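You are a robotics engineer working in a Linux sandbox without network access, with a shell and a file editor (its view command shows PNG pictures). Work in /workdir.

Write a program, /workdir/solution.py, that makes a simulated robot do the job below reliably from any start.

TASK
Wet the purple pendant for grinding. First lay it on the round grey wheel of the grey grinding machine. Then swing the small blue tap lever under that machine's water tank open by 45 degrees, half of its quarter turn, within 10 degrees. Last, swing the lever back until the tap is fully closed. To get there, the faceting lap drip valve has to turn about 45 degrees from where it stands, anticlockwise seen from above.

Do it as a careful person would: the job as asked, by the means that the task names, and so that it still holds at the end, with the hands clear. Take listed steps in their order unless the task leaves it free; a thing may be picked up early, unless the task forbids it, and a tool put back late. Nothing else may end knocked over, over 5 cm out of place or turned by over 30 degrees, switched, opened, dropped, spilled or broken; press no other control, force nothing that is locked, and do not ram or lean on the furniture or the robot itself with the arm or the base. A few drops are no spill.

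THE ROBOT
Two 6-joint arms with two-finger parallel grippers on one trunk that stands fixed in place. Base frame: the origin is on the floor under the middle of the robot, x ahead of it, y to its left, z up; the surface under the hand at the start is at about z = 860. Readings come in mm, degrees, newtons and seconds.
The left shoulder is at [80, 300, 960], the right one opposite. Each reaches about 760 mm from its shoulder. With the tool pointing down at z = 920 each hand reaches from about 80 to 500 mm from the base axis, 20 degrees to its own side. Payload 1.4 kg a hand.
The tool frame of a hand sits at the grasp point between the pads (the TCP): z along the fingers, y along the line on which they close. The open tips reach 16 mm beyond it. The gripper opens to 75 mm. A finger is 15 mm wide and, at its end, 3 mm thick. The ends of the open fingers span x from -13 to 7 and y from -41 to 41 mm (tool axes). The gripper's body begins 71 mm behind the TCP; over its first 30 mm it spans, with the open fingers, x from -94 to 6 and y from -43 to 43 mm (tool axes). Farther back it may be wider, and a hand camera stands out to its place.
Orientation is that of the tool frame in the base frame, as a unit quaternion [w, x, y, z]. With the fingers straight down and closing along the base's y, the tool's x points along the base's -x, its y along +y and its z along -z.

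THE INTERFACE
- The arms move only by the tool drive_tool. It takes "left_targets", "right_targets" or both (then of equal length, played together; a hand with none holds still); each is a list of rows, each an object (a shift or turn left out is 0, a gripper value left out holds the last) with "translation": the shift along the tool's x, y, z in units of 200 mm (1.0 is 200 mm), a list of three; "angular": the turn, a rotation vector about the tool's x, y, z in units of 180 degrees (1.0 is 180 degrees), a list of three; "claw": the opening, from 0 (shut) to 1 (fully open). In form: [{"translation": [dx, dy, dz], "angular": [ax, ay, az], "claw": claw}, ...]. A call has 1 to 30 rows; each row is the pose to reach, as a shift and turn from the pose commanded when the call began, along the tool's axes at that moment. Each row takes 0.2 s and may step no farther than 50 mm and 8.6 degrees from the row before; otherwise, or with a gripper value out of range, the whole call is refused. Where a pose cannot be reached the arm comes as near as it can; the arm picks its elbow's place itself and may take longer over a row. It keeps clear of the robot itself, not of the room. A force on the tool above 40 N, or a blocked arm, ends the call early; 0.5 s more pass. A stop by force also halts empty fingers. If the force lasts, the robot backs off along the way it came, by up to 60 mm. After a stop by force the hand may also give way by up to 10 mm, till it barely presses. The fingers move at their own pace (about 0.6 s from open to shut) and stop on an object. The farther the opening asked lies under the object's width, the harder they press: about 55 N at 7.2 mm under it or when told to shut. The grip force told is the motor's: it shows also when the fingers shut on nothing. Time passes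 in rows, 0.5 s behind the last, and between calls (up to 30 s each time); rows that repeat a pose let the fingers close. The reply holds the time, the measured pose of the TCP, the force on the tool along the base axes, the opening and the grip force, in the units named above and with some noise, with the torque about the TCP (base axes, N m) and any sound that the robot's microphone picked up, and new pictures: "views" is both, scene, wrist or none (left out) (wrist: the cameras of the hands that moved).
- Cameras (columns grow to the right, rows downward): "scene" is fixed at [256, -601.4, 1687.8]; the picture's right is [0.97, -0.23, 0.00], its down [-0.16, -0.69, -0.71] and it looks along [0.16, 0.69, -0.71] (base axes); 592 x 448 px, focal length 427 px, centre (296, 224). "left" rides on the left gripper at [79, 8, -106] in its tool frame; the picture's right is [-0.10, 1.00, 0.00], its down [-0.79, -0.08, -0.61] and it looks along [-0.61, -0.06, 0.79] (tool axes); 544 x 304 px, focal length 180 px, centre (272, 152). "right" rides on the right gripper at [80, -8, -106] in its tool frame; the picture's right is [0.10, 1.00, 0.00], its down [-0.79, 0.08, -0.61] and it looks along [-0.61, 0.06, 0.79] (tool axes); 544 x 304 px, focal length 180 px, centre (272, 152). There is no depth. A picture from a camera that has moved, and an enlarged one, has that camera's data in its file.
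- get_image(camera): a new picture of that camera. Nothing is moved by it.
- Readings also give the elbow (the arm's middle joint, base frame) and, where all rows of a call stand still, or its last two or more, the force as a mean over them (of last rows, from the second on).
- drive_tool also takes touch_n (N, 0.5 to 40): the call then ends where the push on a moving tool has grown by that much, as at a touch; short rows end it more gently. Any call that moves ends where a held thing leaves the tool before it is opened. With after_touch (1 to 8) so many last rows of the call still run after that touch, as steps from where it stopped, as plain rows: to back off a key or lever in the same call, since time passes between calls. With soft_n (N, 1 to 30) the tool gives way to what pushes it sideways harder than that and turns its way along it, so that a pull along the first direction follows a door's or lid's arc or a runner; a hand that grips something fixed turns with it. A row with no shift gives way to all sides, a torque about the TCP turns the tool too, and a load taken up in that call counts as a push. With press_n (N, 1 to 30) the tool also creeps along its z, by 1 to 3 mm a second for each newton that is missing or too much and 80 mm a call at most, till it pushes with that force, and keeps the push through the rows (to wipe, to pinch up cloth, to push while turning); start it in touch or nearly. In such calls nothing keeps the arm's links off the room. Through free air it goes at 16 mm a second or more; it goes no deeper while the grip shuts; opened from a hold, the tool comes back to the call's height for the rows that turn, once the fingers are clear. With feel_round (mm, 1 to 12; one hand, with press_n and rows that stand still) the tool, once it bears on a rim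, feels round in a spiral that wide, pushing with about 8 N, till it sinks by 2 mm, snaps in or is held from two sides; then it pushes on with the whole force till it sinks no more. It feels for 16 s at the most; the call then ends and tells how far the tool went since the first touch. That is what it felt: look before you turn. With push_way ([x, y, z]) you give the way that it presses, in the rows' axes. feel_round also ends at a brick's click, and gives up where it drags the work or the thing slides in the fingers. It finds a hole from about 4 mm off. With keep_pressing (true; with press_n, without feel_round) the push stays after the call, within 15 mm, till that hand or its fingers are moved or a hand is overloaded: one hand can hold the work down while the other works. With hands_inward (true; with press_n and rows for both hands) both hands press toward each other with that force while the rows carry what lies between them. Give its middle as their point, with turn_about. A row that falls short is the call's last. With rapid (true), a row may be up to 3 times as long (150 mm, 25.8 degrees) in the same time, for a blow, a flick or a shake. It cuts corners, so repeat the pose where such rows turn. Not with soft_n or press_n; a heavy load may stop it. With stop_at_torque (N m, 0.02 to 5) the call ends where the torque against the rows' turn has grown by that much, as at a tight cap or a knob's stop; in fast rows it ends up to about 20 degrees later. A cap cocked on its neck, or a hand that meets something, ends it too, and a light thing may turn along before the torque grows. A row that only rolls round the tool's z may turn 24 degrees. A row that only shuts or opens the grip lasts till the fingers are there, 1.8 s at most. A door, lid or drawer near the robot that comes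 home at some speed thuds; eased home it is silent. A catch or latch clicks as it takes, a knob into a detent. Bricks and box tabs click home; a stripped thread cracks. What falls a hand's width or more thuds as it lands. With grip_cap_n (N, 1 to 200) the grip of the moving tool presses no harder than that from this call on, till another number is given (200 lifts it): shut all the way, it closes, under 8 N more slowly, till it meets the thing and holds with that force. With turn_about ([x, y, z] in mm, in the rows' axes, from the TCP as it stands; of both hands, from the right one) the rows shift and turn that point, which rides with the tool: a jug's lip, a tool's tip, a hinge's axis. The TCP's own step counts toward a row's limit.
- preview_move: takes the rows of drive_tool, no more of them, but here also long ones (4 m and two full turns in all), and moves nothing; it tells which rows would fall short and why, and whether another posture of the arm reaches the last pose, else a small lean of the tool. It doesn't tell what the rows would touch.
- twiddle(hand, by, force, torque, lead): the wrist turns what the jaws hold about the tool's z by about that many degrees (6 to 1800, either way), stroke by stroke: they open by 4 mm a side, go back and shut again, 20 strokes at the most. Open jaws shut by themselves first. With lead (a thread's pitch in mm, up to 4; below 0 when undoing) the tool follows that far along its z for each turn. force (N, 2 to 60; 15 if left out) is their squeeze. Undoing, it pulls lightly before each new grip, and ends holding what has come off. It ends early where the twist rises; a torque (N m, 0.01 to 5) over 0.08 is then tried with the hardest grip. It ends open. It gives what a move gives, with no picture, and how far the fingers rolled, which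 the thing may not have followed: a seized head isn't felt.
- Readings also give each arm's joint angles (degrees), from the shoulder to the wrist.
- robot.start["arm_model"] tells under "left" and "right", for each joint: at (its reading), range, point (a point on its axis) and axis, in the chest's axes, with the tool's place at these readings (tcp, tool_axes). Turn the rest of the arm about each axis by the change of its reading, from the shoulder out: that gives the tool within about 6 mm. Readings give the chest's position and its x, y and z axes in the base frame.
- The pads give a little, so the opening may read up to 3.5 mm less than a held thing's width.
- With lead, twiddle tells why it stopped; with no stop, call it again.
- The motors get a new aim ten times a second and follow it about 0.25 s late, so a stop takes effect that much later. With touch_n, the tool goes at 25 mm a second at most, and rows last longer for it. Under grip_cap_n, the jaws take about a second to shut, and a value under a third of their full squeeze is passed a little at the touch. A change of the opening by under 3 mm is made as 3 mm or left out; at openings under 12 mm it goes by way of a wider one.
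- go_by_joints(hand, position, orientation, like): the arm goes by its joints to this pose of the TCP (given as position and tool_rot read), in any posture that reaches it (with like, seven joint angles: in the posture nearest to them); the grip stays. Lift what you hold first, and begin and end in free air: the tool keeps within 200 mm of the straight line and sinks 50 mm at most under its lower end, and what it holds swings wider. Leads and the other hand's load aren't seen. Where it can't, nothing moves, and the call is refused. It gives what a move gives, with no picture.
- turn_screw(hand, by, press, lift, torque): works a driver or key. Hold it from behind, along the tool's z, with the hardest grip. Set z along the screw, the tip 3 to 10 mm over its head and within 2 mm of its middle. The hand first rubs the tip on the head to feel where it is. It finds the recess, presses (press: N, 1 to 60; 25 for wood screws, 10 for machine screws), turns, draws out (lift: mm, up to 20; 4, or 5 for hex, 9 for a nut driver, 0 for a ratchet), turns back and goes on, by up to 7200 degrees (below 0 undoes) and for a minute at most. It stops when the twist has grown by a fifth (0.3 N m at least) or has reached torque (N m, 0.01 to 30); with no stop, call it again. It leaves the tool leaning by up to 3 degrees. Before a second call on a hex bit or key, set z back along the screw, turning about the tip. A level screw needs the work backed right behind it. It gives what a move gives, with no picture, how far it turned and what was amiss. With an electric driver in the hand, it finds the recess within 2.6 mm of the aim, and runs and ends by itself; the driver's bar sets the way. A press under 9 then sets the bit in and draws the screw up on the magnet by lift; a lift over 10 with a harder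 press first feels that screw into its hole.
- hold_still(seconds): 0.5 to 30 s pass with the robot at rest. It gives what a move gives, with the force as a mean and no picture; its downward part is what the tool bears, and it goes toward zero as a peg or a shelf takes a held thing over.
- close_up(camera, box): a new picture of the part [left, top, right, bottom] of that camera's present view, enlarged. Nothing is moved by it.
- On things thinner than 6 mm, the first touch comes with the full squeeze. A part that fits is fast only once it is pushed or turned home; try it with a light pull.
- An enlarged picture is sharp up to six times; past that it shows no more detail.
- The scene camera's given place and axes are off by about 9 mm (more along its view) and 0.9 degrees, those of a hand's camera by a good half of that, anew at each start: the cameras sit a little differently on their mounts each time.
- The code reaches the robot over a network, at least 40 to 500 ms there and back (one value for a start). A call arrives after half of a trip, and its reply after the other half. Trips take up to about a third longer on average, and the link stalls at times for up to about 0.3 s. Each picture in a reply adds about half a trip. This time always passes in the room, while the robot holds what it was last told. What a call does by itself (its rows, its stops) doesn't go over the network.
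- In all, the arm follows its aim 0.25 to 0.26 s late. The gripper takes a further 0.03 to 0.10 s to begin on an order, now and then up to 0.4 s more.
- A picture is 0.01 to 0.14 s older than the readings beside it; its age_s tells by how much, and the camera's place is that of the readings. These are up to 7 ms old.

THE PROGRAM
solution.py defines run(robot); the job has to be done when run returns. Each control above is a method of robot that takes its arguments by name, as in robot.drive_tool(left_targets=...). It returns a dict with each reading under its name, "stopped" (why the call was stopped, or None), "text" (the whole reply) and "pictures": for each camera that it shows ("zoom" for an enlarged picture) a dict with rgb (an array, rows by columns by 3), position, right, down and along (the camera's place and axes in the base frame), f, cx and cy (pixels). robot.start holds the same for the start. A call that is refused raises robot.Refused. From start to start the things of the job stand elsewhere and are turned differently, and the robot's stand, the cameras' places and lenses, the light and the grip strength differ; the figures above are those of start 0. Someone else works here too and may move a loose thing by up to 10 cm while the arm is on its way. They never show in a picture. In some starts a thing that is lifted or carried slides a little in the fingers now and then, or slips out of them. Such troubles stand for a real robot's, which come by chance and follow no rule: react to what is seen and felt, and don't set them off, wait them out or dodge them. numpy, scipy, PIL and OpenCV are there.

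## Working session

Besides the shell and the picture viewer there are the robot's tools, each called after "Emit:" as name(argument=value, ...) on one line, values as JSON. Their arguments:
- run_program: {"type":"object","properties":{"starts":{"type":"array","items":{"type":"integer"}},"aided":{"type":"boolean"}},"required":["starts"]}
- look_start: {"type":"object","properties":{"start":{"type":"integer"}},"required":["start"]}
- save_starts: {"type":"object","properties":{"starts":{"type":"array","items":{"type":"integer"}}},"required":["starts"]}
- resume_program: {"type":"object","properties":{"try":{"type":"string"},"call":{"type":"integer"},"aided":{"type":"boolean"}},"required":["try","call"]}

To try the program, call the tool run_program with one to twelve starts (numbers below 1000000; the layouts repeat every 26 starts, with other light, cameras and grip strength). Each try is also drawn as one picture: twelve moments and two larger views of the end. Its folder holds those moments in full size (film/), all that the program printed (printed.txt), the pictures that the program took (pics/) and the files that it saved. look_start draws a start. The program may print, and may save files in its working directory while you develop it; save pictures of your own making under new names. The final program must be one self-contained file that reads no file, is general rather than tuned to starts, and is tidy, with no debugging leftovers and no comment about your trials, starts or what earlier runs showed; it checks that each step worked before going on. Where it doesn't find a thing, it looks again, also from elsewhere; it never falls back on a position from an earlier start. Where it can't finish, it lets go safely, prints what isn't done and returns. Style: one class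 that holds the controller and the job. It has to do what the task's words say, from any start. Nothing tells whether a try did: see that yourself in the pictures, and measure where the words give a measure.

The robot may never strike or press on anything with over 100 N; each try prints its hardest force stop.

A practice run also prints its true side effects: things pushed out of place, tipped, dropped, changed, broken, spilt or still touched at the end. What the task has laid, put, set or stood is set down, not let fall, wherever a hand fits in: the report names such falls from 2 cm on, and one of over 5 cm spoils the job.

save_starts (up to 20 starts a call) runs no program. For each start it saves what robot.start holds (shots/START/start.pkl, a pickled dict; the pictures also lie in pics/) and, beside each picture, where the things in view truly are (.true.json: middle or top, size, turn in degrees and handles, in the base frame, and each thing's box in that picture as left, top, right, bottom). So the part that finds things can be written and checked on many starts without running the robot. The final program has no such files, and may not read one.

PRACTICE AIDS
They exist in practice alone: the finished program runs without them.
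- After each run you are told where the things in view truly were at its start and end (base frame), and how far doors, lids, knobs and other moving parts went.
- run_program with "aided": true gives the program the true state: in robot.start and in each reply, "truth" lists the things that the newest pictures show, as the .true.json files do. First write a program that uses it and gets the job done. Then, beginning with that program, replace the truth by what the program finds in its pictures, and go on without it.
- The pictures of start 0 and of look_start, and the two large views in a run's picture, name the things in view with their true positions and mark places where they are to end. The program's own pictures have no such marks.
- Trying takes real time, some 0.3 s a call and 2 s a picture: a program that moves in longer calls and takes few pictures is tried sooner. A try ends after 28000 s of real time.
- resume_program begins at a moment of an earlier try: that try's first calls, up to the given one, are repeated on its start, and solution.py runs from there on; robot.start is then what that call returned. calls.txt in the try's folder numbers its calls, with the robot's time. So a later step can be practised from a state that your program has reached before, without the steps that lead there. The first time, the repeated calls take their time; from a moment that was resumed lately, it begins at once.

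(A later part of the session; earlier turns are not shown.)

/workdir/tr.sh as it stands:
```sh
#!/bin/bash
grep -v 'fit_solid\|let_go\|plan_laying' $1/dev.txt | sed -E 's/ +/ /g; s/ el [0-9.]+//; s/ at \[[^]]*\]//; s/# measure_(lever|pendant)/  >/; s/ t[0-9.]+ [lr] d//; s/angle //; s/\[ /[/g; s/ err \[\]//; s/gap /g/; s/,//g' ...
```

Emit:
run_program(starts=[1,44,38,22,19,8], aided=true)

```text
start 1: the program ran to its end; ended at 110 s after 122 calls; force stops 0; side effects: none; picture: runs/014_start1/film.png
truly, at the start (base frame, mm): dull pendant middle [494.0, 223.0, 867.0], turned -107.0 degrees; faceting lap wheel middle [601.0, 544.0, 947.0], turned to 0.0 degrees (shut 0.0, open 360.0); faceting lap drip valve middle [594.0, 643.0, 1045.0], turned to 0.0 degrees (shut 0.0, open 90.0); machine bench second drawer middle [500.0, 359.0, 755.0], slid to 0.0 (shut 0.0, open 320.0); dop stick middle [583.0, 209.0, 918.0], turned 135.0 degrees; dop stick middle [651.0, 276.0, 918.0], turned 135.0 degrees; dull pendant middle [280.0, 646.0, 867.0], turned 135.0 degrees; coolant bottle middle [416.0, 706.0, 921.0], turned -45.0 degrees; coolant cap middle [416.0, 706.0, 978.0], turned -45.0 degrees; dull pendant middle [238.0, 689.0, 867.0], turned 135.0 degrees
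truly, at the end (base frame, mm): dull pendant middle [570.0, 530.0, 961.0], turned -82.0 degrees; faceting lap wheel middle [601.0, 544.0, 947.0], turned to 7.3 degrees (shut 0.0, open 360.0); faceting lap drip valve middle [594.0, 643.0, 1045.0], turned to 0.0 degrees (shut 0.0, open 90.0); faceting lap power switch middle [395.0, 494.0, 946.0], turned to -28.0 degrees (shut -28.0, open 28.0); dop stick middle [583.0, 209.0, 918.0], turned 135.0 degrees; machine bench second drawer middle [500.0, 359.0, 755.0], slid to 0.0 (shut 0.0, open 320.0); dop stick middle [651.0, 276.0, 918.0], turned 135.0 degrees; dull pendant middle [280.0, 646.0, 867.0], turned 135.0 degrees; coolant cap middle [416.0, 706.0, 978.0], turned -45.0 degrees; coolant bottle middle [416.0, 706.0, 921.0], turned -45.0 degrees
truly, parts that move: faceting lap wheel turns from 0 (shut) to 360 (open) degrees: 0 at the start, 0 to 7.3 on the way, 7.3 at the end; faceting lap drip valve turns from 0 (shut) to 90 (open) degrees: 0 at the start, 0 to 42.5 on the way, 0 at the end; machine bench second drawer slides from 0 (shut) to 320 (open) mm: 0 at the start, 0 to 0 on the way, 0 at the end; faceting lap power switch turns from -28 (shut) to 28 (open) degrees: -28 at the start, -28 to -28 on the way, -28 at the end

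start 44: the program ran to its end; ended at 125 s after 131 calls; force stops 0; side effects: none; picture: runs/014_start44/film.png
truly, at the start (base frame, mm): dull pendant middle [378.0, 187.0, 867.0], turned -86.0 degrees; faceting lap wheel middle [710.0, 110.0, 947.0], turned to 0.0 degrees (shut 0.0, open 360.0); faceting lap drip valve middle [775.0, 185.0, 1045.0], turned to 0.0 degrees (shut 0.0, open 90.0); faceting lap power switch middle [528.0, 220.0, 946.0], turned to -28.0 degrees (shut -28.0, open 28.0); dop stick middle [460.0, -115.0, 918.0], turned 90.0 degrees; dull pendant middle [497.0, 490.0, 867.0], turned 90.0 degrees; bead drill power switch middle [538.0, -470.0, 926.0], turned to -28.0 degrees (shut -28.0, open 28.0); dop stick middle [555.0, -115.0, 918.0], turned 90.0 degrees; dull pendant middle [592.0, 490.0, 867.0], turned 90.0 degrees; coolant bottle middle [694.0, 355.0, 921.0], turned -90.0 degrees; machine bench second drawer middle [507.0, 50.0, 755.0], slid to 0.0 (shut 0.0, open 320.0); coolant cap middle [694.0, 355.0, 978.0], turned -90.0 degrees; dull pendant middle [592.0, 550.0, 867.0], turned 90.0 degrees; fine grit tin middle [792.0, 335.0, 887.0], turned -112.0 degrees; drill bits tin middle [792.0, -355.0, 887.0], turned -78.0 degrees
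truly, at the end (base frame, mm): dull pendant middle [676.0, 119.0, 961.0], turned -82.0 degrees; faceting lap wheel middle [710.0, 110.0, 947.0], turned to -0.8 degrees (shut 0.0, open 360.0); faceting lap drip valve middle [775.0, 185.0, 1045.0], turned to 0.0 degrees (shut 0.0, open 90.0); faceting lap power switch middle [528.0, 220.0, 946.0], turned to -28.0 degrees (shut -28.0, open 28.0); bead drill power switch middle [538.0, -470.0, 926.0], turned to -28.0 degrees (shut -28.0, open 28.0); dull pendant middle [497.0, 490.0, 867.0], turned 90.0 degrees; dull pendant middle [592.0, 490.0, 867.0], turned 90.0 degrees; coolant cap middle [694.0, 355.0, 978.0], turned -90.0 degrees; shell disc middle [460.0, -745.0, 863.0], turned 90.0 degrees; coolant bottle middle [694.0, 355.0, 921.0], turned -90.0 degrees; bead drill ram middle [670.0, -550.0, 1055.0], slid to -0.0 (shut 0.0, open 35.0); bead drill chuck middle [670.0, -550.0, 998.0], turned to 0.0 degrees (shut 0.0, open 360.0); dull pendant middle [592.0, 550.0, 867.0], turned 90.0 degrees; bead drill lever middle [634.0, -623.0, 1193.0], turned to -0.0 degrees (shut 0.0, open 60.0); machine bench second drawer middle [507.0, 50.0, 755.0], slid to 0.0 (shut 0.0, open 320.0); shell disc middle [460.0, -805.0, 863.0], turned 90.0 degrees
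truly, parts that move: faceting lap wheel turns from 0 (shut) to 360 (open) degrees: 0 at the start, -0.8 to 0 on the way, -0.8 at the end; faceting lap drip valve turns from 0 (shut) to 90 (open) degrees: 0 at the start, 0 to 45.7 on the way, 0 at the end; faceting lap power switch turns from -28 (shut) to 28 (open) degrees: -28 at the start, -28 to -28 on the way, -28 at the end; bead drill power switch turns from -28 (shut) to 28 (open) degrees: -28 at the start, -28 to -28 on the way, -28 at the end; machine bench second drawer slides from 0 (shut) to 320 (open) mm: 0 at the start, 0 to 0 on the way, 0 at the end; bead drill ram slides from 0 (shut) to 35 (open) mm: -0 at the start, -0 to -0 on the way, -0 at the end; bead drill chuck turns from 0 (shut) to 360 (open) degrees: 0 at the start, 0 to 0 on the way, 0 at the end; bead drill lever turns from 0 (shut) to 60 (open) degrees: -0 at the start, -0 to -0 on the way, -0 at the end

start 38: the program ran to its end; ended at 167 s after 178 calls; force stops 0; side effects: none; picture: runs/014_start38/film.png
truly, at the start (base frame, mm): dull pendant middle [453.0, 250.0, 867.0], turned -68.0 degrees; faceting lap wheel middle [672.0, 474.0, 947.0], turned to 0.0 degrees (shut 0.0, open 360.0); faceting lap drip valve middle [665.0, 573.0, 1045.0], turned to 0.0 degrees (shut 0.0, open 90.0); faceting lap power switch middle [466.0, 423.0, 946.0], turned to -28.0 degrees (shut -28.0, open 28.0); dull pendant middle [317.0, 475.0, 867.0], turned 135.0 degrees; machine bench second drawer middle [571.0, 288.0, 755.0], slid to 0.0 (shut 0.0, open 320.0); dull pendant middle [342.0, 585.0, 867.0], turned 135.0 degrees; dop stick middle [654.0, 138.0, 918.0], turned 135.0 degrees; dop stick middle [721.0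, 205.0, 918.0], turned 135.0 degrees; coolant bottle middle [487.0, 636.0, 921.0], turned -45.0 degrees; coolant cap middle [487.0, 636.0, 978.0], turned -45.0 degrees; fine grit tin middle [571.0, 691.0, 887.0], turned -67.0 degrees
truly, at the end (base frame, mm): dull pendant middle [640.0, 468.0, 961.0], turned -50.0 degrees; faceting lap wheel middle [672.0, 474.0, 947.0], turned to 2.2 degrees (shut 0.0, open 360.0); faceting lap drip valve middle [665.0, 573.0, 1045.0], turned to 0.0 degrees (shut 0.0, open 90.0); faceting lap power switch middle [466.0, 423.0, 946.0], turned to -28.0 degrees (shut -28.0, open 28.0); dull pendant middle [317.0, 475.0, 867.0], turned 135.0 degrees; dull pendant middle [384.0, 542.0, 867.0], turned 135.0 degrees; dull pendant middle [342.0, 585.0, 867.0], turned 135.0 degrees; machine bench second drawer middle [571.0, 288.0, 755.0], slid to 0.0 (shut 0.0, open 320.0); dop stick middle [654.0, 138.0, 918.0], turned 135.0 degrees; coolant cap middle [487.0, 636.0, 978.0], turned -45.0 degrees; coolant bottle middle [487.0, 636.0, 921.0], turned -45.0 degrees; dop stick middle [721.0, 205.0, 918.0], turned 135.0 degrees
truly, parts that move: faceting lap wheel turns from 0 (shut) to 360 (open) degrees: 0 at the start, 0 to 2.2 on the way, 2.2 at the end; faceting lap drip valve turns from 0 (shut) to 90 (open) degrees: 0 at the start, 0 to 49.9 on the way, 0 at the end; faceting lap power switch turns from -28 (shut) to 28 (open) degrees: -28 at the start, -28 to -28 on the way, -28 at the end; machine bench second drawer slides from 0 (shut) to 320 (open) mm: 0 at the start, 0 to 0 on the way, 0 at the end

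start 22: the program ran to its end; ended at 128 s after 133 calls; force stops 0; side effects: none; picture: runs/014_start22/film.png
truly, at the start (base frame, mm): dull pendant middle [428.0, -18.0, 867.0], turned 98.0 degrees; faceting lap wheel middle [660.0, 110.0, 947.0], turned to 0.0 degrees (shut 0.0, open 360.0); faceting lap drip valve middle [725.0, 185.0, 1045.0], turned to 0.0 degrees (shut 0.0, open 90.0); dull pendant middle [410.0, 323.0, 867.0], turned 90.0 degrees; dop stick middle [410.0, -115.0, 918.0], turned 90.0 degrees; bead drill power switch middle [488.0, -470.0, 926.0], turned to -28.0 degrees (shut -28.0, open 28.0); dull pendant middle [505.0, 323.0, 867.0], turned 90.0 degrees; dop stick middle [505.0, -115.0, 918.0], turned 90.0 degrees; dull pendant middle [505.0, 383.0, 867.0], turned 90.0 degrees; machine bench second drawer middle [457.0, 50.0, 755.0], slid to 0.0 (shut 0.0, open 320.0); coolant bottle middle [644.0, 355.0, 921.0], turned -90.0 degrees; drill bits tin middle [742.0, -355.0, 887.0], turned -78.0 degrees; bead drill chuck middle [620.0, -550.0, 998.0], turned to 0.0 degrees (shut 0.0, open 360.0); coolant cap middle [644.0, 355.0, 978.0], turned -90.0 degrees; bead drill ram middle [620.0, -550.0, 1055.0], slid to -0.0 (shut 0.0, open 35.0); fine grit tin middle [742.0, 335.0, 887.0], turned -112.0 degrees
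truly, at the end (base frame, mm): dull pendant middle [627.0, 116.0, 961.0], turned 102.0 degrees; faceting lap wheel middle [660.0, 110.0, 947.0], turned to 8.0 degrees (shut 0.0, open 360.0); faceting lap drip valve middle [725.0, 185.0, 1045.0], turned to 0.0 degrees (shut 0.0, open 90.0); dull pendant middle [410.0, 323.0, 867.0], turned 90.0 degrees; bead drill power switch middle [488.0, -470.0, 926.0], turned to -28.0 degrees (shut -28.0, open 28.0); dull pendant middle [505.0, 323.0, 867.0], turned 90.0 degrees; dull pendant middle [505.0, 383.0, 867.0], turned 90.0 degrees; coolant cap middle [644.0, 355.0, 978.0], turned -90.0 degrees; coolant bottle middle [644.0, 355.0, 921.0], turned -90.0 degrees; bead drill ram middle [620.0, -550.0, 1055.0], slid to -0.0 (shut 0.0, open 35.0); bead drill chuck middle [620.0, -550.0, 998.0], turned to 0.0 degrees (shut 0.0, open 360.0); shell disc middle [410.0, -745.0, 863.0], turned 90.0 degrees; bead drill lever middle [584.0, -623.0, 1193.0], turned to -0.0 degrees (shut 0.0, open 60.0); machine bench second drawer middle [457.0, 50.0, 755.0], slid to 0.0 (shut 0.0, open 320.0); shell disc middle [505.0, -745.0, 863.0], turned 90.0 degrees; dop stick middle [410.0, -115.0, 918.0], turned 90.0 degrees
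truly, parts that move: faceting lap wheel turns from 0 (shut) to 360 (open) degrees: 0 at the start, 0 to 8 on the way, 8 at the end; faceting lap drip valve turns from 0 (shut) to 90 (open) degrees: 0 at the start, 0 to 49.1 on the way, 0 at the end; bead drill power switch turns from -28 (shut) to 28 (open) degrees: -28 at the start, -28 to -28 on the way, -28 at the end; machine bench second drawer slides from 0 (shut) to 320 (open) mm: 0 at the start, 0 to 0 on the way, 0 at the end; bead drill chuck turns from 0 (shut) to 360 (open) degrees: 0 at the start, 0 to 0 on the way, 0 at the end; bead drill ram slides from 0 (shut) to 35 (open) mm: -0 at the start, -0 to -0 on the way, -0 at the end; bead drill lever turns from 0 (shut) to 60 (open) degrees: -0 at the start, -0 to -0 on the way, -0 at the end; faceting lap power switch turns from -28 (shut) to 28 (open) degrees: -28 at the start, -28 to -28 on the way, -28 at the end

start 19: the program ran to its end; ended at 149 s after 137 calls; force stops 0; side effects: none; picture: runs/014_start19/film.png
truly, at the start (base frame, mm): dull pendant middle [403.0, -149.0, 867.0], turned -114.0 degrees; faceting lap wheel middle [660.0, 10.0, 947.0], turned to 0.0 degrees (shut 0.0, open 360.0); faceting lap drip valve middle [725.0, 85.0, 1045.0], turned to 0.0 degrees (shut 0.0, open 90.0); dull pendant middle [410.0, 224.0, 867.0], turned 90.0 degrees; dop stick middle [410.0, -215.0, 918.0], turned 90.0 degrees; dull pendant middle [505.0, 284.0, 867.0], turned 90.0 degrees; dull pendant middle [505.0, 224.0, 867.0], turned 90.0 degrees; dop stick middle [505.0, -215.0, 918.0], turned 90.0 degrees; faceting lap power switch middle [478.0, 120.0, 946.0], turned to -28.0 degrees (shut -28.0, open 28.0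); coolant bottle middle [644.0, 255.0, 921.0], turned -90.0 degrees; coolant cap middle [644.0, 255.0, 978.0], turned -90.0 degrees; machine bench second drawer middle [457.0, -50.0, 755.0], slid to 0.0 (shut 0.0, open 320.0); fine grit tin middle [742.0, 235.0, 887.0], turned -112.0 degrees; bead tumbler start button middle [486.0, 650.0, 928.0], slid to -0.0 (shut 0.0, open 6.0); drill bits tin middle [742.0, -455.0, 887.0], turned -78.0 degrees; faceting lap cord middle [800.0, -168.0, 883.0]
truly, at the end (base frame, mm): dull pendant middle [628.0, 18.0, 961.0], turned -128.0 degrees; faceting lap wheel middle [660.0, 10.0, 947.0], turned to 0.0 degrees (shut 0.0, open 360.0); faceting lap drip valve middle [725.0, 85.0, 1045.0], turned to 0.0 degrees (shut 0.0, open 90.0); dull pendant middle [410.0, 224.0, 867.0], turned 90.0 degrees; dull pendant middle [505.0, 284.0, 867.0], turned 90.0 degrees; faceting lap power switch middle [478.0, 120.0, 946.0], turned to -28.0 degrees (shut -28.0, open 28.0); bead drill power switch middle [488.0, -570.0, 926.0], turned to -28.0 degrees (shut -28.0, open 28.0); dull pendant middle [505.0, 224.0, 867.0], turned 90.0 degrees; dop stick middle [410.0, -215.0, 918.0], turned 90.0 degrees; coolant cap middle [644.0, 255.0, 978.0], turned -90.0 degrees; coolant bottle middle [644.0, 255.0, 921.0], turned -90.0 degrees; dop stick middle [505.0, -215.0, 918.0], turned 90.0 degrees; bead drill ram middle [620.0, -650.0, 1055.0], slid to -0.0 (shut 0.0, open 35.0); bead drill chuck middle [620.0, -650.0, 998.0], turned to 0.0 degrees (shut 0.0, open 360.0); bead tumbler start button middle [486.0, 650.0, 928.0], slid to -0.0 (shut 0.0, open 6.0); bead drill lever middle [584.0, -723.0, 1193.0], turned to -0.0 degrees (shut 0.0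, open 60.0)
truly, parts that move: faceting lap wheel turns from 0 (shut) to 360 (open) degrees: 0 at the start, 0 to 0 on the way, 0 at the end; faceting lap drip valve turns from 0 (shut) to 90 (open) degrees: 0 at the start, 0 to 50 on the way, 0 at the end; faceting lap power switch turns from -28 (shut) to 28 (open) degrees: -28 at the start, -28 to -28 on the way, -28 at the end; machine bench second drawer slides from 0 (shut) to 320 (open) mm: 0 at the start, 0 to 0 on the way, 0 at the end; bead tumbler start button slides from 0 (shut) to 6 (open) mm: -0 at the start, -0 to -0 on the way, -0 at the end; bead tumbler timer dial turns from 0 (shut) to 180 (open) degrees: 0 at the start, 0 to 0 on the way, 0 at the end; bead drill power switch turns from -28 (shut) to 28 (open) degrees: -28 at the start, -28 to -28 on the way, -28 at the end; bead drill ram slides from 0 (shut) to 35 (open) mm: -0 at the start, -0 to -0 on the way, -0 at the end

start 8: the program ran to its end; ended at 118 s after 121 calls; force stops 0; side effects: none; picture: runs/014_start8/film.png
truly, at the start (base frame, mm): dull pendant middle [410.0, -14.0, 867.0], turned 122.0 degrees; faceting lap wheel middle [660.0, 10.0, 947.0], turned to 0.0 degrees (shut 0.0, open 360.0); faceting lap drip valve middle [725.0, 85.0, 1045.0], turned to 0.0 degrees (shut 0.0, open 90.0); dop stick middle [410.0, -215.0, 918.0], turned 90.0 degrees; dull pendant middle [410.0, 338.0, 867.0], turned 90.0 degrees; dop stick middle [505.0, -215.0, 918.0], turned 90.0 degrees; dull pendant middle [505.0, 338.0, 867.0], turned 90.0 degrees; dull pendant middle [505.0, 398.0, 867.0], turned 90.0 degrees; faceting lap power switch middle [478.0, 120.0, 946.0], turned to -28.0 degrees (shut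 -28.0, open 28.0); bead drill power switch middle [488.0, -570.0, 926.0], turned to -28.0 degrees (shut -28.0, open 28.0); machine bench second drawer middle [457.0, -50.0, 755.0], slid to 0.0 (shut 0.0, open 320.0); coolant bottle middle [644.0, 255.0, 921.0], turned -90.0 degrees; coolant cap middle [644.0, 255.0, 978.0], turned -90.0 degrees; drill bits tin middle [742.0, -455.0, 887.0], turned -78.0 degrees; faceting lap cord middle [800.0, -168.0, 883.0]; bead drill chuck middle [620.0, -650.0, 998.0], turned to 0.0 degrees (shut 0.0, open 360.0)
truly, at the end (base frame, mm): dull pendant middle [630.0, 20.0, 961.0], turned 139.0 degrees; faceting lap wheel middle [660.0, 10.0, 947.0], turned to -1.8 degrees (shut 0.0, open 360.0); faceting lap drip valve middle [725.0, 85.0, 1045.0], turned to 0.0 degrees (shut 0.0, open 90.0); dull pendant middle [410.0, 338.0, 867.0], turned 90.0 degrees; dull pendant middle [505.0, 338.0, 867.0], turned 90.0 degrees; faceting lap power switch middle [478.0, 120.0, 946.0], turned to -28.0 degrees (shut -28.0, open 28.0); dull pendant middle [505.0, 398.0, 867.0], turned 90.0 degrees; bead drill power switch middle [488.0, -570.0, 926.0], turned to -28.0 degrees (shut -28.0, open 28.0); coolant cap middle [644.0, 255.0, 978.0], turned -90.0 degrees; dop stick middle [410.0, -215.0, 918.0], turned 90.0 degrees; coolant bottle middle [644.0, 255.0, 921.0], turned -90.0 degrees; dop stick middle [505.0, -215.0, 918.0], turned 90.0 degrees; bead drill ram middle [620.0, -650.0, 1055.0], slid to -0.0 (shut 0.0, open 35.0); bead drill chuck middle [620.0, -650.0, 998.0], turned to 0.0 degrees (shut 0.0, open 360.0); bead drill lever middle [584.0, -723.0, 1193.0], turned to -0.0 degrees (shut 0.0, open 60.0); fine grit tin middle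 [742.0, 235.0, 887.0], turned -112.0 degrees
truly, parts that move: faceting lap wheel turns from 0 (shut) to 360 (open) degrees: 0 at the start, -1.8 to 0.8 on the way, -1.8 at the end; faceting lap drip valve turns from 0 (shut) to 90 (open) degrees: 0 at the start, 0 to 49.8 on the way, 0 at the end; faceting lap power switch turns from -28 (shut) to 28 (open) degrees: -28 at the start, -28 to -28 on the way, -28 at the end; bead drill power switch turns from -28 (shut) to 28 (open) degrees: -28 at the start, -28 to -28 on the way, -28 at the end; machine bench second drawer slides from 0 (shut) to 320 (open) mm: 0 at the start, 0 to 0 on the way, 0 at the end; bead drill chuck turns from 0 (shut) to 360 (open) degrees: 0 at the start, 0 to 0 on the way, 0 at the end; bead drill ram slides from 0 (shut) to 35 (open) mm: -0 at the start, -0 to -0 on the way, -0 at the end; bead drill lever turns from 0 (shut) to 60 (open) degrees: -0 at the start, -0 to -0 on the way, -0 at the end
```

```bash
cd /workdir && cat > op.sh <<'EOF'
#!/bin/bash
# opening part only
sed -n '/# approach_lever/,/# swing_lever/p' $1/dev.txt | sed '/# swing_lever/q' | grep -E '^  c|measure_lever' | sed -E 's/ +/ /g; s/ gap [0-9.]+//; s/ at \[[^]]*\]//; s/ el [0-9.]+//; s/# measure_lever/  >/; s/ t[0-9.]+ [lr] d//; s/angle //; s/\[ /[/g; s/ err \[\]//; s/,//g' | awk '/^  >/{printf "%s",$0;next}{printf "\n%s",$0}' | grep '>'
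EOF
chmod +x op.sh; for s in 38 22 19 8; do echo == $s; ./op.sh runs/014_start$s | tail -n 11; done
```

```text
== 38
 c74 [1.6 1.2 0.4] F [-6.4 -2.5 -2.0]   > 0.7 true 0.4 tip [-5.6 -13.3 0.6]
 c76 [1.2 2.2 0. ] F [-8.8 -4.6 -1.6]   > 0.8 true 0.4 tip [-5.5 -13.4 0.6]
 c78 [-0.2 5.1 -0.2] F [-11.6 -5.6 0.0]   > 0.9 true 0.4 tip [-5.4 -13.4 0.6]
 c80 [-0.3 5.5 -0.2] F [-8.8 -6.6 2.7]   > 0.8 true 0.5 tip [-5.4 -13.4 0.6]
 c82 [2.6 -0.8 0.1] F [-13.8 -7.1 0.2]   > 0.9 true 0.5 tip [-5.4 -13.4 0.6]
 c84 [-0.7 6.3 -0.2] F [-14.0 -8.6 -0.1]   > 4.5 true 4.2 tip [-4.5 -13.7 0.5]
 c86 [-0.6 6. 0.2] F [-13.6 -10.0 1.2]   > 12.8 true 12.6 tip [-2.7 -14.2 0.5]
 c88 [-1.6 8.1 -0.1] F [-11.8 -9.1 0.3]   > 33.0 true 33.0 tip [2.7 -15.2 0.4]
 c90 [-2.4 7.7 0.7] F [-8.5 -8.9 1.2]   > 42.2 true 43.0 tip [6.8 -15.9 0.1]
 c92 [-1.9 6. 0.7] F [-5.9 -8.1 1.1]   > 47.8 true 48.0 tip [9.7 -17. -0.4]
 c97 [-10.9 10.9 1.7] err [1. -2.1 -1.8] F [6.6 0.6 2.4]   > 49.6 true 49.9 tip [-33.6 -2.4 1.4]
== 22
 c59 [2. -0.1 0.4] F [-8.3 1.5 -0.6]   > 0.4 true 0.3 tip [-6.6 -13.3 0. ]
 c61 [2.1 0.4 0.1] F [-10.3 3.3 -0.4]   > 0.2 true 0.4 tip [-6.7 -13.2 0.1]
 c63 [2.1 0.2 -0.1] F [-13.8 1.9 -1.3]   > 0.4 true 0.4 tip [-6.6 -13.3 0. ]
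 c65 [2.3 1.7 -0.3] F [-14.4 1.4 0.3]   > 0.5 true 0.5 tip [-6.5 -13.3 0. ]
 c67 [2.1 0.1 0. ] F [-15.6 1.5 -0.1]   > 2.3 true 2.4 tip [-5.9 -13.6 -0. ]
 c69 [2.4 2.3 0. ] F [-14.9 2.1 -0.3]   > 7.9 true 8.0 tip [-4.5 -14.1 -0.1]
 c71 [2.7 3.7 0.1] F [-15.2 1.5 0.1]   > 15.7 true 15.8 tip [-2.6 -14.4 -0.1]
 c73 [3.2 7. 0. ] F [-16.7 -0.6 0.3]   > 26.0 true 26.6 tip [-0.2 -14.2 0.1]
 c75 [3. 7.6 -0. ] F [-15.6 -0.1 1.5]   > 36.6 true 37.1 tip [2.6 -14.1 -0. ]
 c77 [2.1 7.8 0.4] F [-12.4 -1.9 0.9]   > 48.5 true 49.1 tip [7.4 -14.9 -1. ]
 c82 [0.1 15.8 1.4] err [0.6 -0.5 -0.6] F [9.7 -2.4 0.9]   > 48.6 true 49.1 tip [-34.5 -0.5 0.6]
== 19
 c73 [2.8 2.2 -0.1] F [-9.5 2.8 -1.1]   > 0.4 true 0.3 tip [-5.6 -12.9 0.7]
 c75 [1.8 -1.1 0.1] F [-12.3 4.0 -1.7]   > 0.2 true 0.4 tip [-5.6 -12.9 0.7]
 c77 [2.4 1.1 -0. ] F [-13.3 3.0 -0.8]   > 0.4 true 0.4 tip [-5.5 -12.9 0.7]
 c79 [2.2 0.3 -0.1] F [-15.3 4.2 -0.7]   > 0.5 true 0.5 tip [-5.4 -13. 0.7]
 c81 [2.6 1.7 0. ] F [-17.5 4.2 -0.3]   > 0.5 true 0.6 tip [-5.3 -13. 0.6]
 c83 [2.5 1.4 -0.2] F [-16.5 3.1 0.9]   > 2.7 true 2.9 tip [-4.9 -13.2 0.6]
 c85 [2.2 0.3 0.1] F [-16.3 4.0 0.8]   > 14.2 true 14.7 tip [-2.2 -13.9 0.6]
 c87 [4.3 7. 0.1] F [-17.4 2.8 0.1]   > 19.0 true 19.7 tip [-1.2 -14. 0.6]
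 c89 [4.3 7. -0.1] F [-13.9 2.2 1.2]   > 40.6 true 41.4 tip [5.8 -16.1 1. ]
 c91 [3.2 7.4 0.6] F [-12.8 -0.8 0.1]   > 47.1 true 49.2 tip [10.4 -17.2 0.5]
 c96 [1.4 17. 1.1] err [-0.5 -1. -0.6] F [5.9 -2.7 0.3]   > 48.9 true 50.0 tip [-34.8 0.1 0.7]
== 8
 c60 [2. -0.2 1. ] F [-7.2 4.5 -1.9]   > 0.3 true 0.0 tip [-5.9 -13. 1.1]
 c62 [2.4 0.8 -0.1] F [-4.8 2.1 0.5]   > 0.9 true 0.6 tip [-5.1 -13.3 1.2]
 c64 [1.9 -0.5 0.2] F [-10.5 4.0 -1.2]   > 0.9 true 0.6 tip [-5.1 -13.3 1.2]
 c66 [3.2 3.5 -0.1] F [-7.9 0.9 0.9]   > 0.9 true 0.6 tip [-5. -13.4 1.1]
 c68 [1.7 -1.2 0.3] F [-15.2 4.1 -0.2]   > 0.9 true 0.7 tip [-5. -13.4 1.1]
 c70 [4.1 6.3 -0.1] F [-16.8 3.8 -1.1]   > 1.0 true 0.7 tip [-5. -13.4 1.1]
 c72 [2.7 1.9 -0.2] F [-14.8 1.7 1.5]   > 3.6 true 3.5 tip [-4.5 -13.6 1.1]
 c74 [1.7 -1.2 0.5] F [-17.6 2.8 -0.2]   > 12.4 true 12.4 tip [-2.5 -14.1 1.1]
 c76 [4.3 7. -0.4] F [-16.8 3.3 -0.2]   > 22.0 true 22.4 tip [-0.5 -14.2 1.2]
 c78 [4.3 7. 0.3] F [-2.8 -3.3 2.4]   > 49.1 true 49.6 tip [9.7 -16.7 0.7]
 c83 [0. 16. 2.8] err [-0.3 0.4 -2.3] F [5.7 -2.8 1.1]   > 49.2 true 49.8 tip [-35. -1.1 0.3]
```

View /workdir/runs/014_start19/film.png

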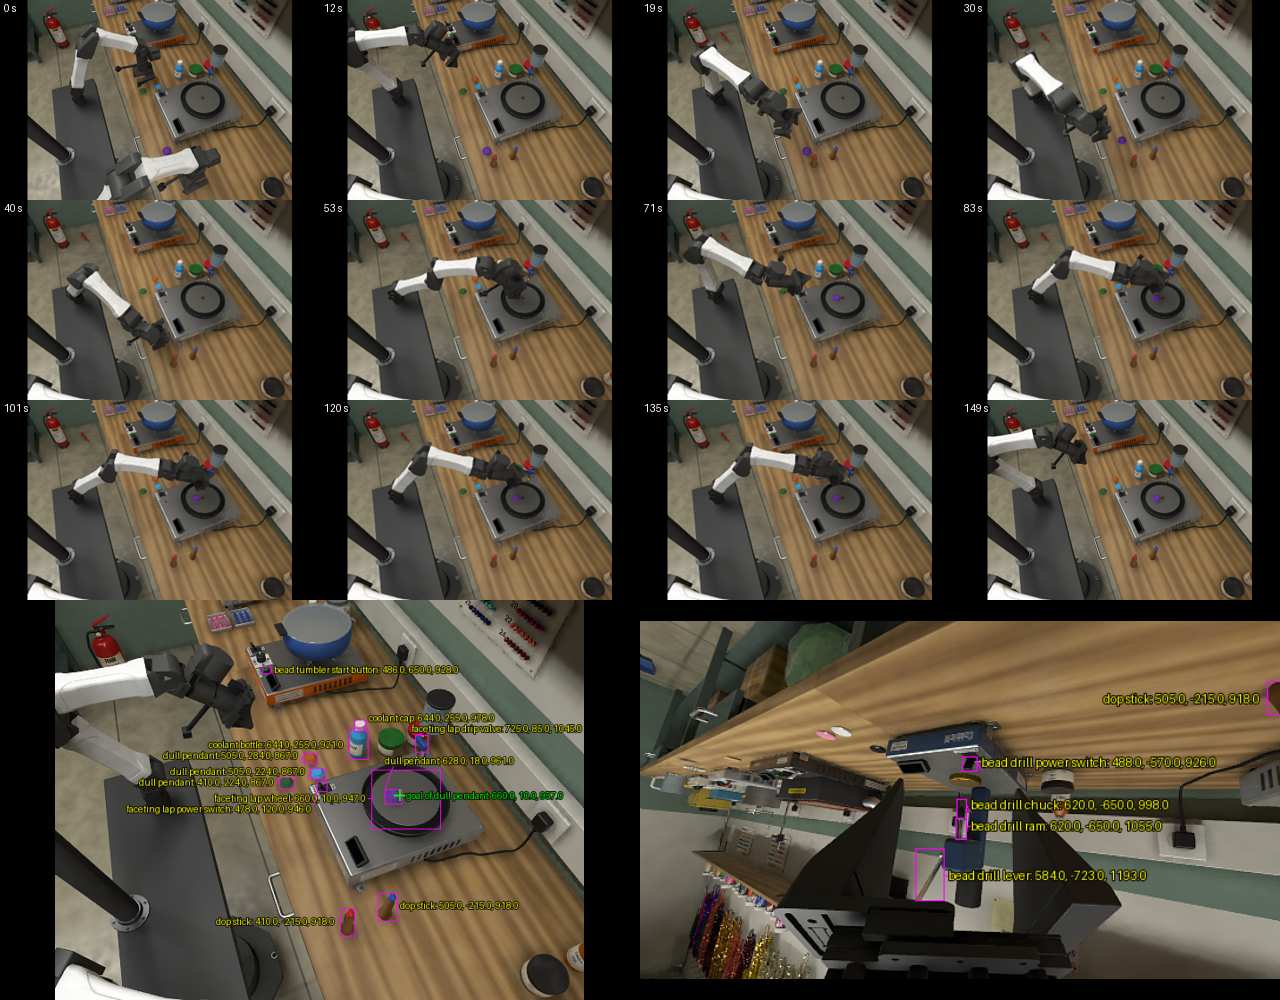

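```bash
cd /workdir && for s in 1 22; do echo == $s; ./tr.sh runs/014_start$s | sed -n '/pick_up True/,/lay_down/p' | cut -c1-170; done; echo == 38; ./tr.sh runs/014_start38 | sed -n '/swing_lever/,$p' | cut -c1-170
```

```text
== 1
# pick_up True 
 c27 [-2.7 -0.1 118.7] err [-0.9 1.6 -1.2] F [0.0 0.1 -1.9] g36.1 
 c28 [-38.5 233.8 44.4] err [-2. -1.7 6.1] F [-3.8 -1.2 -3.0] g36.1 
 fit_wheel pic 13 ([599.1 552.6 958.2] R[1.4 -0.3 -0. ] 1.00)
# measure_wheel [598.5 549.9 955. ]   > centre-tip [-1.6 0. 6.1]
 c31 [115.7 82.8 -72.5] err [1.3 1.5 1.9] F [-2.6 -2.3 -1.7] g36.1 
 fit_wheel pic 15 ([600.7 548.5 956.5] R[0.2 -0.2 -0. ] 0.88)
# measure_wheel [600.6 548.3 956.3]   > centre-tip [-1.9 0. 6.1]
 c34 [1.3 -7.1 -15.4] err [-0.8 0. -2.3] F [8.1 3.3 2.0] g36.1   > centre-tip [-1. -0. 6.1]
 c36 [-0.8 0.9 -7.3] err [0.6 1.3 0. ] F [5.3 2.1 2.4] g36.1 
# lower True 
 c37 [0. 0. 0.] F [-0.9 -0.7 -1.5] g52.1 
 c38 [1.1 2.6 39.2] err [0.1 0.4 0.7] F [-5.4 -2.5 -2.6] g52.1 
 c39 [-114. -90.2 48.6] err [2.5 1.2 0.1] F [2.3 0.8 1.5] g75.0 
 fit_wheel pic 18 ([599. 547.1 954.8] R[-0.2 0. 0. ] 1.00)
# measure_wheel [599.1 547.6 955.3]   > centre-tip [132.3 29.9 -86.3]
# lies_on_wheel True 
# lay_down True 
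== 22
# pick_up True 
 c27 [-1.5 1.8 109.5] err [1. 1.4 -1.1] F [-2.4 3.7 -3.8] g36.1 
 c28 [73.5 190.6 39.3] err [-3.8 0.9 -0.1] F [-2.0 0.2 -3.6] g36.1 
 fit_wheel pic 13 ([659. 114.4 962.9] R[2. -0.9 -0. ] 1.00)
# measure_wheel [657.4 110.9 962.1]   > centre-tip [-2.5 0.3 6.1]
 c31 [131.4 -46.3 -62. ] err [0.7 0. 2.1] F [-12.2 3.9 -4.1] g36.1 
 fit_wheel pic 15 ([657. 105.7 963.6] R[-0.1 -0. -0. ] 0.90)
# measure_wheel [657. 105.8 963.5]   > centre-tip [-2.4 0.2 6.1]
 c34 [-2.1 -5. -10.2] err [-0.9 1. -1.7] F [2.4 -0.2 0.3] g36.1   > centre-tip [-2. 0.1 6.1]
 c36 [0.2 -0.2 -7.5] err [1.2 0.1 1.3] F [7.9 -1.8 2.1] g36.1 
# lower True 
 c37 [0. 0. 0.] F [2.8 -1.1 -0.1] g52.1 
 c38 [2.1 1. 36.2] err [0.6 1.1 0.5] F [-8.5 1.5 -3.2] g52.1 
 c39 [-128.5 50.9 45.2] err [0.9 1. 0.3] F [5.5 -1.9 2.7] g75.0 
 fit_wheel pic 18 ([657. 110.8 962.8] R[-0.1 0. 0. ] 1.00)
# measure_wheel [657.1 110.9 962.8]   > centre-tip [133.3 -10.3 -79.9]
# lies_on_wheel True 
# lay_down True 
== 38
# swing_lever False 
 c100 [-11.6 11.6 -2.3] err [-0.6 1.3 0.6] F [6.6 0.6 1.0] g0.0 
 c101 [6.7 5.2 -9.1] err [-0.9 0.8 2.2] F [-4.4 -1.8 0.1] g0.0   > 48.4 true 49.9 tip [-29.2 16.3 3.2]
 c103 [6.9 5.4 -3.7] err [-0.3 0.3 -3.2] F [-5.1 -2.0 -0.9] g0.0 
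 c104 [-2.9 -2.1 16.9] err [0. -0.7 -0.7] F [0.7 0.0 -2.5] g0.0   > 49.4 true 49.9 tip [-20. 15.7 -2.7]
# approach_lever True 
 c106 [1.6 1.3 1.9] F [-1.0 0.5 -2.4] g0.0   > 49.5 true 49.9 tip [-19. 15.3 4.3]
 c108 [-0.1 5. 1.5] F [-1.5 -0.6 -1.3] g0.0   > 49.4 true 49.9 tip [-15.7 18.3 11. ]
 c110 [1.5 1.5 1.8] F [-4.0 -1.5 -2.2] g0.0   > 49.4 true 49.9 tip [-14.2 18.4 16. ]
 c112 [0.1 4.5 1. ] F [-5.2 -2.1 -2.0] g0.0   > 45.4 true 49.9 tip [-11.9 23.4 20.1]
 c114 [5.2 -6.4 0.4] F [-5.5 -1.6 -1.8] g0.0   > 49.0 true 49.9 tip [-9.1 18.3 21.8]
 c116 [-1.6 8.1 1.4] F [-6.7 -2.4 -1.3] g0.0   > 48.5 true 49.9 tip [-9.3 19.7 24. ]
 c118 [1.5 1.4 -0.2] F [-1.5 -1.0 0.3] g0.0   > 48.7 true 49.9 tip [-6. 21.1 24.9]
 c120 [3.8 -3.5 0.6] F [-6.3 -1.8 -1.4] g0.0   > 48.3 true 49.9 tip [-3.9 20.5 24.2]
 c122 [2.1 0.2 -0.7] F [-5.5 -1.0 -2.4] g0.0   > 48.0 true 49.9 tip [-3.3 20.8 24.9]
 c124 [2.6 -0.9 -0.6] F [-6.2 -1.6 -1.3] g0.0   > 48.2 true 49.9 tip [-0.9 17.7 23.7]
 c126 [-1.6 8.1 0.2] F [-4.7 -1.3 -1.6] g0.0   > 48.2 true 49.9 tip [0.6 20.8 24.3]
 c128 [3.8 -3.4 0.1] F [-5.2 -1.2 -1.5] g0.0   > 48.9 true 49.9 tip [4.4 17.6 23.5]
 c130 [-0.6 6.1 1. ] F [-5.9 -2.2 -1.6] g0.0   > 49.2 true 49.9 tip [5.9 17.2 24.6]
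 c132 [-1.1 7.1 0.1] F [-2.7 -2.2 -0.5] g0.0   > 48.9 true 49.9 tip [11. 23.6 25.4]
 c134 [-1.3 -0.2 18.3] F [-4.1 -1.8 -1.8] g0.0 
 c135 [-13.2 -6.3 5.4] err [-0.1 0.8 -1.1] F [7.2 1.9 3.0] g0.0 
 c136 [-24.7 -25.4 -33.7] err [-1. 2.5 1.5] F [5.9 2.7 0.1] g0.0 
 c137 [28. -22. -9.3] err [-0.4 1.2 1.4] F [-5.8 -1.8 -1.3] g0.0   > 49.5 true 49.9 tip [-33.1 -0.6 5.5]
# swing_lever False 
 c139 [-15.7 13.4 4.9] err [1.1 0.5 -3.3] F [3.7 0.7 -0.8] g0.0 
 c140 [7.2 4.6 -10.2] err [-0.4 -0.8 -0. ] F [-4.1 -2.1 -0.7] g0.0   > 49.0 true 49.9 tip [-30.7 12.8 0.3]
 c142 [5.1 9. -0.1] err [-0. 1.2 -0.8] F [-2.8 -1.5 -0.2] g0.0   > 49.4 true 49.9 tip [-19.9 16.3 -1.4]
# approach_lever True 
 c144 [1.8 0.9 1. ] F [-4.2 -1.5 -1.1] g0.0   > 49.5 true 49.9 tip [-18.5 15.7 0.4]
 c146 [0.5 3.8 0.2] F [-6.7 -3.4 -1.0] g0.0   > 49.2 true 49.6 tip [-17.2 16.1 0.3]
 c148 [-1.6 8.1 0. ] F [-5.0 -4.4 1.1] g0.0   > 49.1 true 49.6 tip [-17.1 16. 0.2]
 c150 [1.9 0.7 0.2] F [-10.1 -6.7 0.0] g0.0   > 49.2 true 49.6 tip [-17.1 16. 0.2]
 c152 [-1.6 8.1 -0.2] F [-12.4 -9.3 -0.3] g0.0   > 49.2 true 49.5 tip [-17.1 16.2 0.3]
 c154 [-1.6 8.1 -0.3] F [-11.9 -10.2 2.7] g0.0   > 49.1 true 49.5 tip [-17. 16.1 0.3]
 c156 [-1.6 8.1 0.1] F [-11.7 -9.6 1.0] g0.0   > 27.0 true 27.2 tip [-12.2 22.3 0.3]
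 c158 [5.2 -6.4 0.4] F [-11.2 -6.7 0.9] g0.0   > 13.8 true 13.9 tip [-7.9 24.6 0.2]
 c160 [4.7 -6.6 0.1] F [-10.9 -5.4 0.5] g0.0   > 2.6 true 2.7 tip [-4.3 26.3 0.3]
 c162 [4.5 -6.1 -0. ] F [-11.7 -5.6 -0.8] g0.0   > 0.5 true 1.0 tip [-3.7 26.5 0.2]
 c164 [2.4 -1.6 -0.2] F [-11.3 -4.8 -1.5] g0.0   > -0.4 true 0.1 tip [-3.5 26.6 0.3]
 c166 [1.9 -0.6 -0.2] F [-13.6 -6.2 -0.2] g0.0   > -0.5 true -0.0 tip [-3.4 26.6 0.3]
 c168 [1.7 0. -0.2] F [-15.2 -6.6 0.9] g0.0   > -0.5 true -0.0 tip [-3.5 26.7 0.3]
 c170 [-8.2 3.6 -0.1] F [-1.4 -2.4 3.7] g0.0 
 c171 [-19.2 -9.2 11.6] err [0.4 -1. 0.7] F [5.3 2.2 1.1] g0.0 
 c172 [-13.7 -17. 1. ] err [-0.6 -1.4 1.4] F [4.8 2.4 2.1] g0.0 
 c173 [28.1 -20.5 -10.8] err [-0.2 -2. 1.2] F [-5.6 -1.2 -1.0] g0.0   > -0.0 true 0.0 tip [-35. -3.3 3.3]
# swing_lever True 
 c175 [-126.5 -92.1 29.7] err [0.7 -2.1 4.9] F [3.0 0.9 0.5] g0.0 
 c176 [-150.8 -142.6 -58.5] err [-0.2 0.2 0.9] F [1.4 -0.6 1.5] g0.0   > ([663.5 445.2 958.9] R[-1.4 1. 39.8]) 
# find_pendant ([663.5 445.2 958.9] 39.75) 
```

```bash
cd /workdir && for s in 1 22 44 38 19 8; do grep -B1 -A2 '# lower True' runs/014_start$s/dev.txt | grep '^  c' | sed -E 's/ +/ /g' | cut -c1-130; echo; done
```

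```text
 c36 t39.4 l d [-0.8 0.9 -7.3] at [565.4 533. 974.3] err [0.6 1.3 0. ] F [5.3, 2.1, 2.4] gap 36.1 el 73.9 
 c37 t40.9 l d [0. 0. 0.] at [565.4 533.8 974.2] err [] F [-0.9, -0.7, -1.5] gap 52.1 el 74.2 
 c38 t42.5 l d [ 1.1 2.6 39.2] at [ 565.5 534.2 1019.9] err [0.1 0.4 0.7] F [-5.4, -2.5, -2.6] gap 52.1 el 64.0 

 c36 t42.5 l d [ 0.2 -0.2 -7.5] at [621.5 117.4 982.7] err [1.2 0.1 1.3] F [7.9, -1.8, 2.1] gap 36.1 el 62.3 
 c37 t44.1 l d [0. 0. 0.] at [621.6 117.3 982.4] err [] F [2.8, -1.1, -0.1] gap 52.1 el 62.6 
 c38 t45.7 l d [ 2.1 1. 36.2] at [ 622.2 118.4 1027.9] err [0.6 1.1 0.5] F [-8.5, 1.5, -3.2] gap 52.1 el 50.1 

 c40 t45.0 l d [ 0. -0.5 -5.5] at [674.4 121.9 974.8] err [-0.2 -0.3 1.9] F [5.9, -2.0, 0.5] gap 36.2 el 41.0 
 c41 t46.5 l d [0. 0. 0.] at [674.6 122. 973.9] err [] F [6.9, -1.3, 0.4] gap 52.2 el 41.2 
 c42 t48.1 l d [-4.3 0.6 32. ] at [ 671. 123.1 1017.8] err [-3.6 1.1 -1.1] F [-5.3, 1.3, -2.0] gap 52.2 el 23.4 

 c51 t55.6 l d [ -0.9 -1. -10.8] at [634.8 470.1 986.4] err [2.2 1.2 1.1] F [7.5, 2.7, 2.6] gap 35.9 el 58.9 
 c52 t57.2 l d [0. 0. 0.] at [634.4 469.8 986.1] err [] F [5.7, 1.7, 1.9] gap 52.2 el 59.9 
 c53 t58.9 l d [ 2.4 1.9 37.3] at [ 634.2 470.2 1032.3] err [-0.2 0.4 1.2] F [-8.4, -2.5, -3.2] gap 52.2 el 47.1 

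 c47 t59.0 l d [-0.2 -0.5 -7.8] at [624.4 22.7 973. ] err [ 0.6 -0.9 1.2] F [5.9, -4.9, 2.1] gap 36.0 el 36.4 
 c48 t60.8 l d [0. 0. 0.] at [623.9 22.4 973.7] err [] F [7.6, -4.3, 1.5] gap 52.1 el 38.1 
 c49 t62.4 l d [-10.5 3.9 16. ] at [614. 27. 999.4] err [ -9.9 4.6 -19.3] F [2.6, -1.1, 1.6] gap 52.1 el 28.1 

 c37 t42.4 l d [ 0.7 2.1 -6.7] at [625.4 17.3 975.4] err [ 2.7 -0.7 1.3] F [7.8, -4.0, 2.7] gap 36.0 el 36.6 
 c38 t44.0 l d [0. 0. 0.] at [625.2 17.3 975.1] err [] F [6.7, -3.2, 1.8] gap 52.0 el 36.8 
 c39 t45.7 l d [-4.4 1.6 29.4] at [ 619.8 20. 1016. ] err [-5.4 2.7 -4.1] F [-3.7, 1.6, -1.9] gap 52.0 el 24.5 
```

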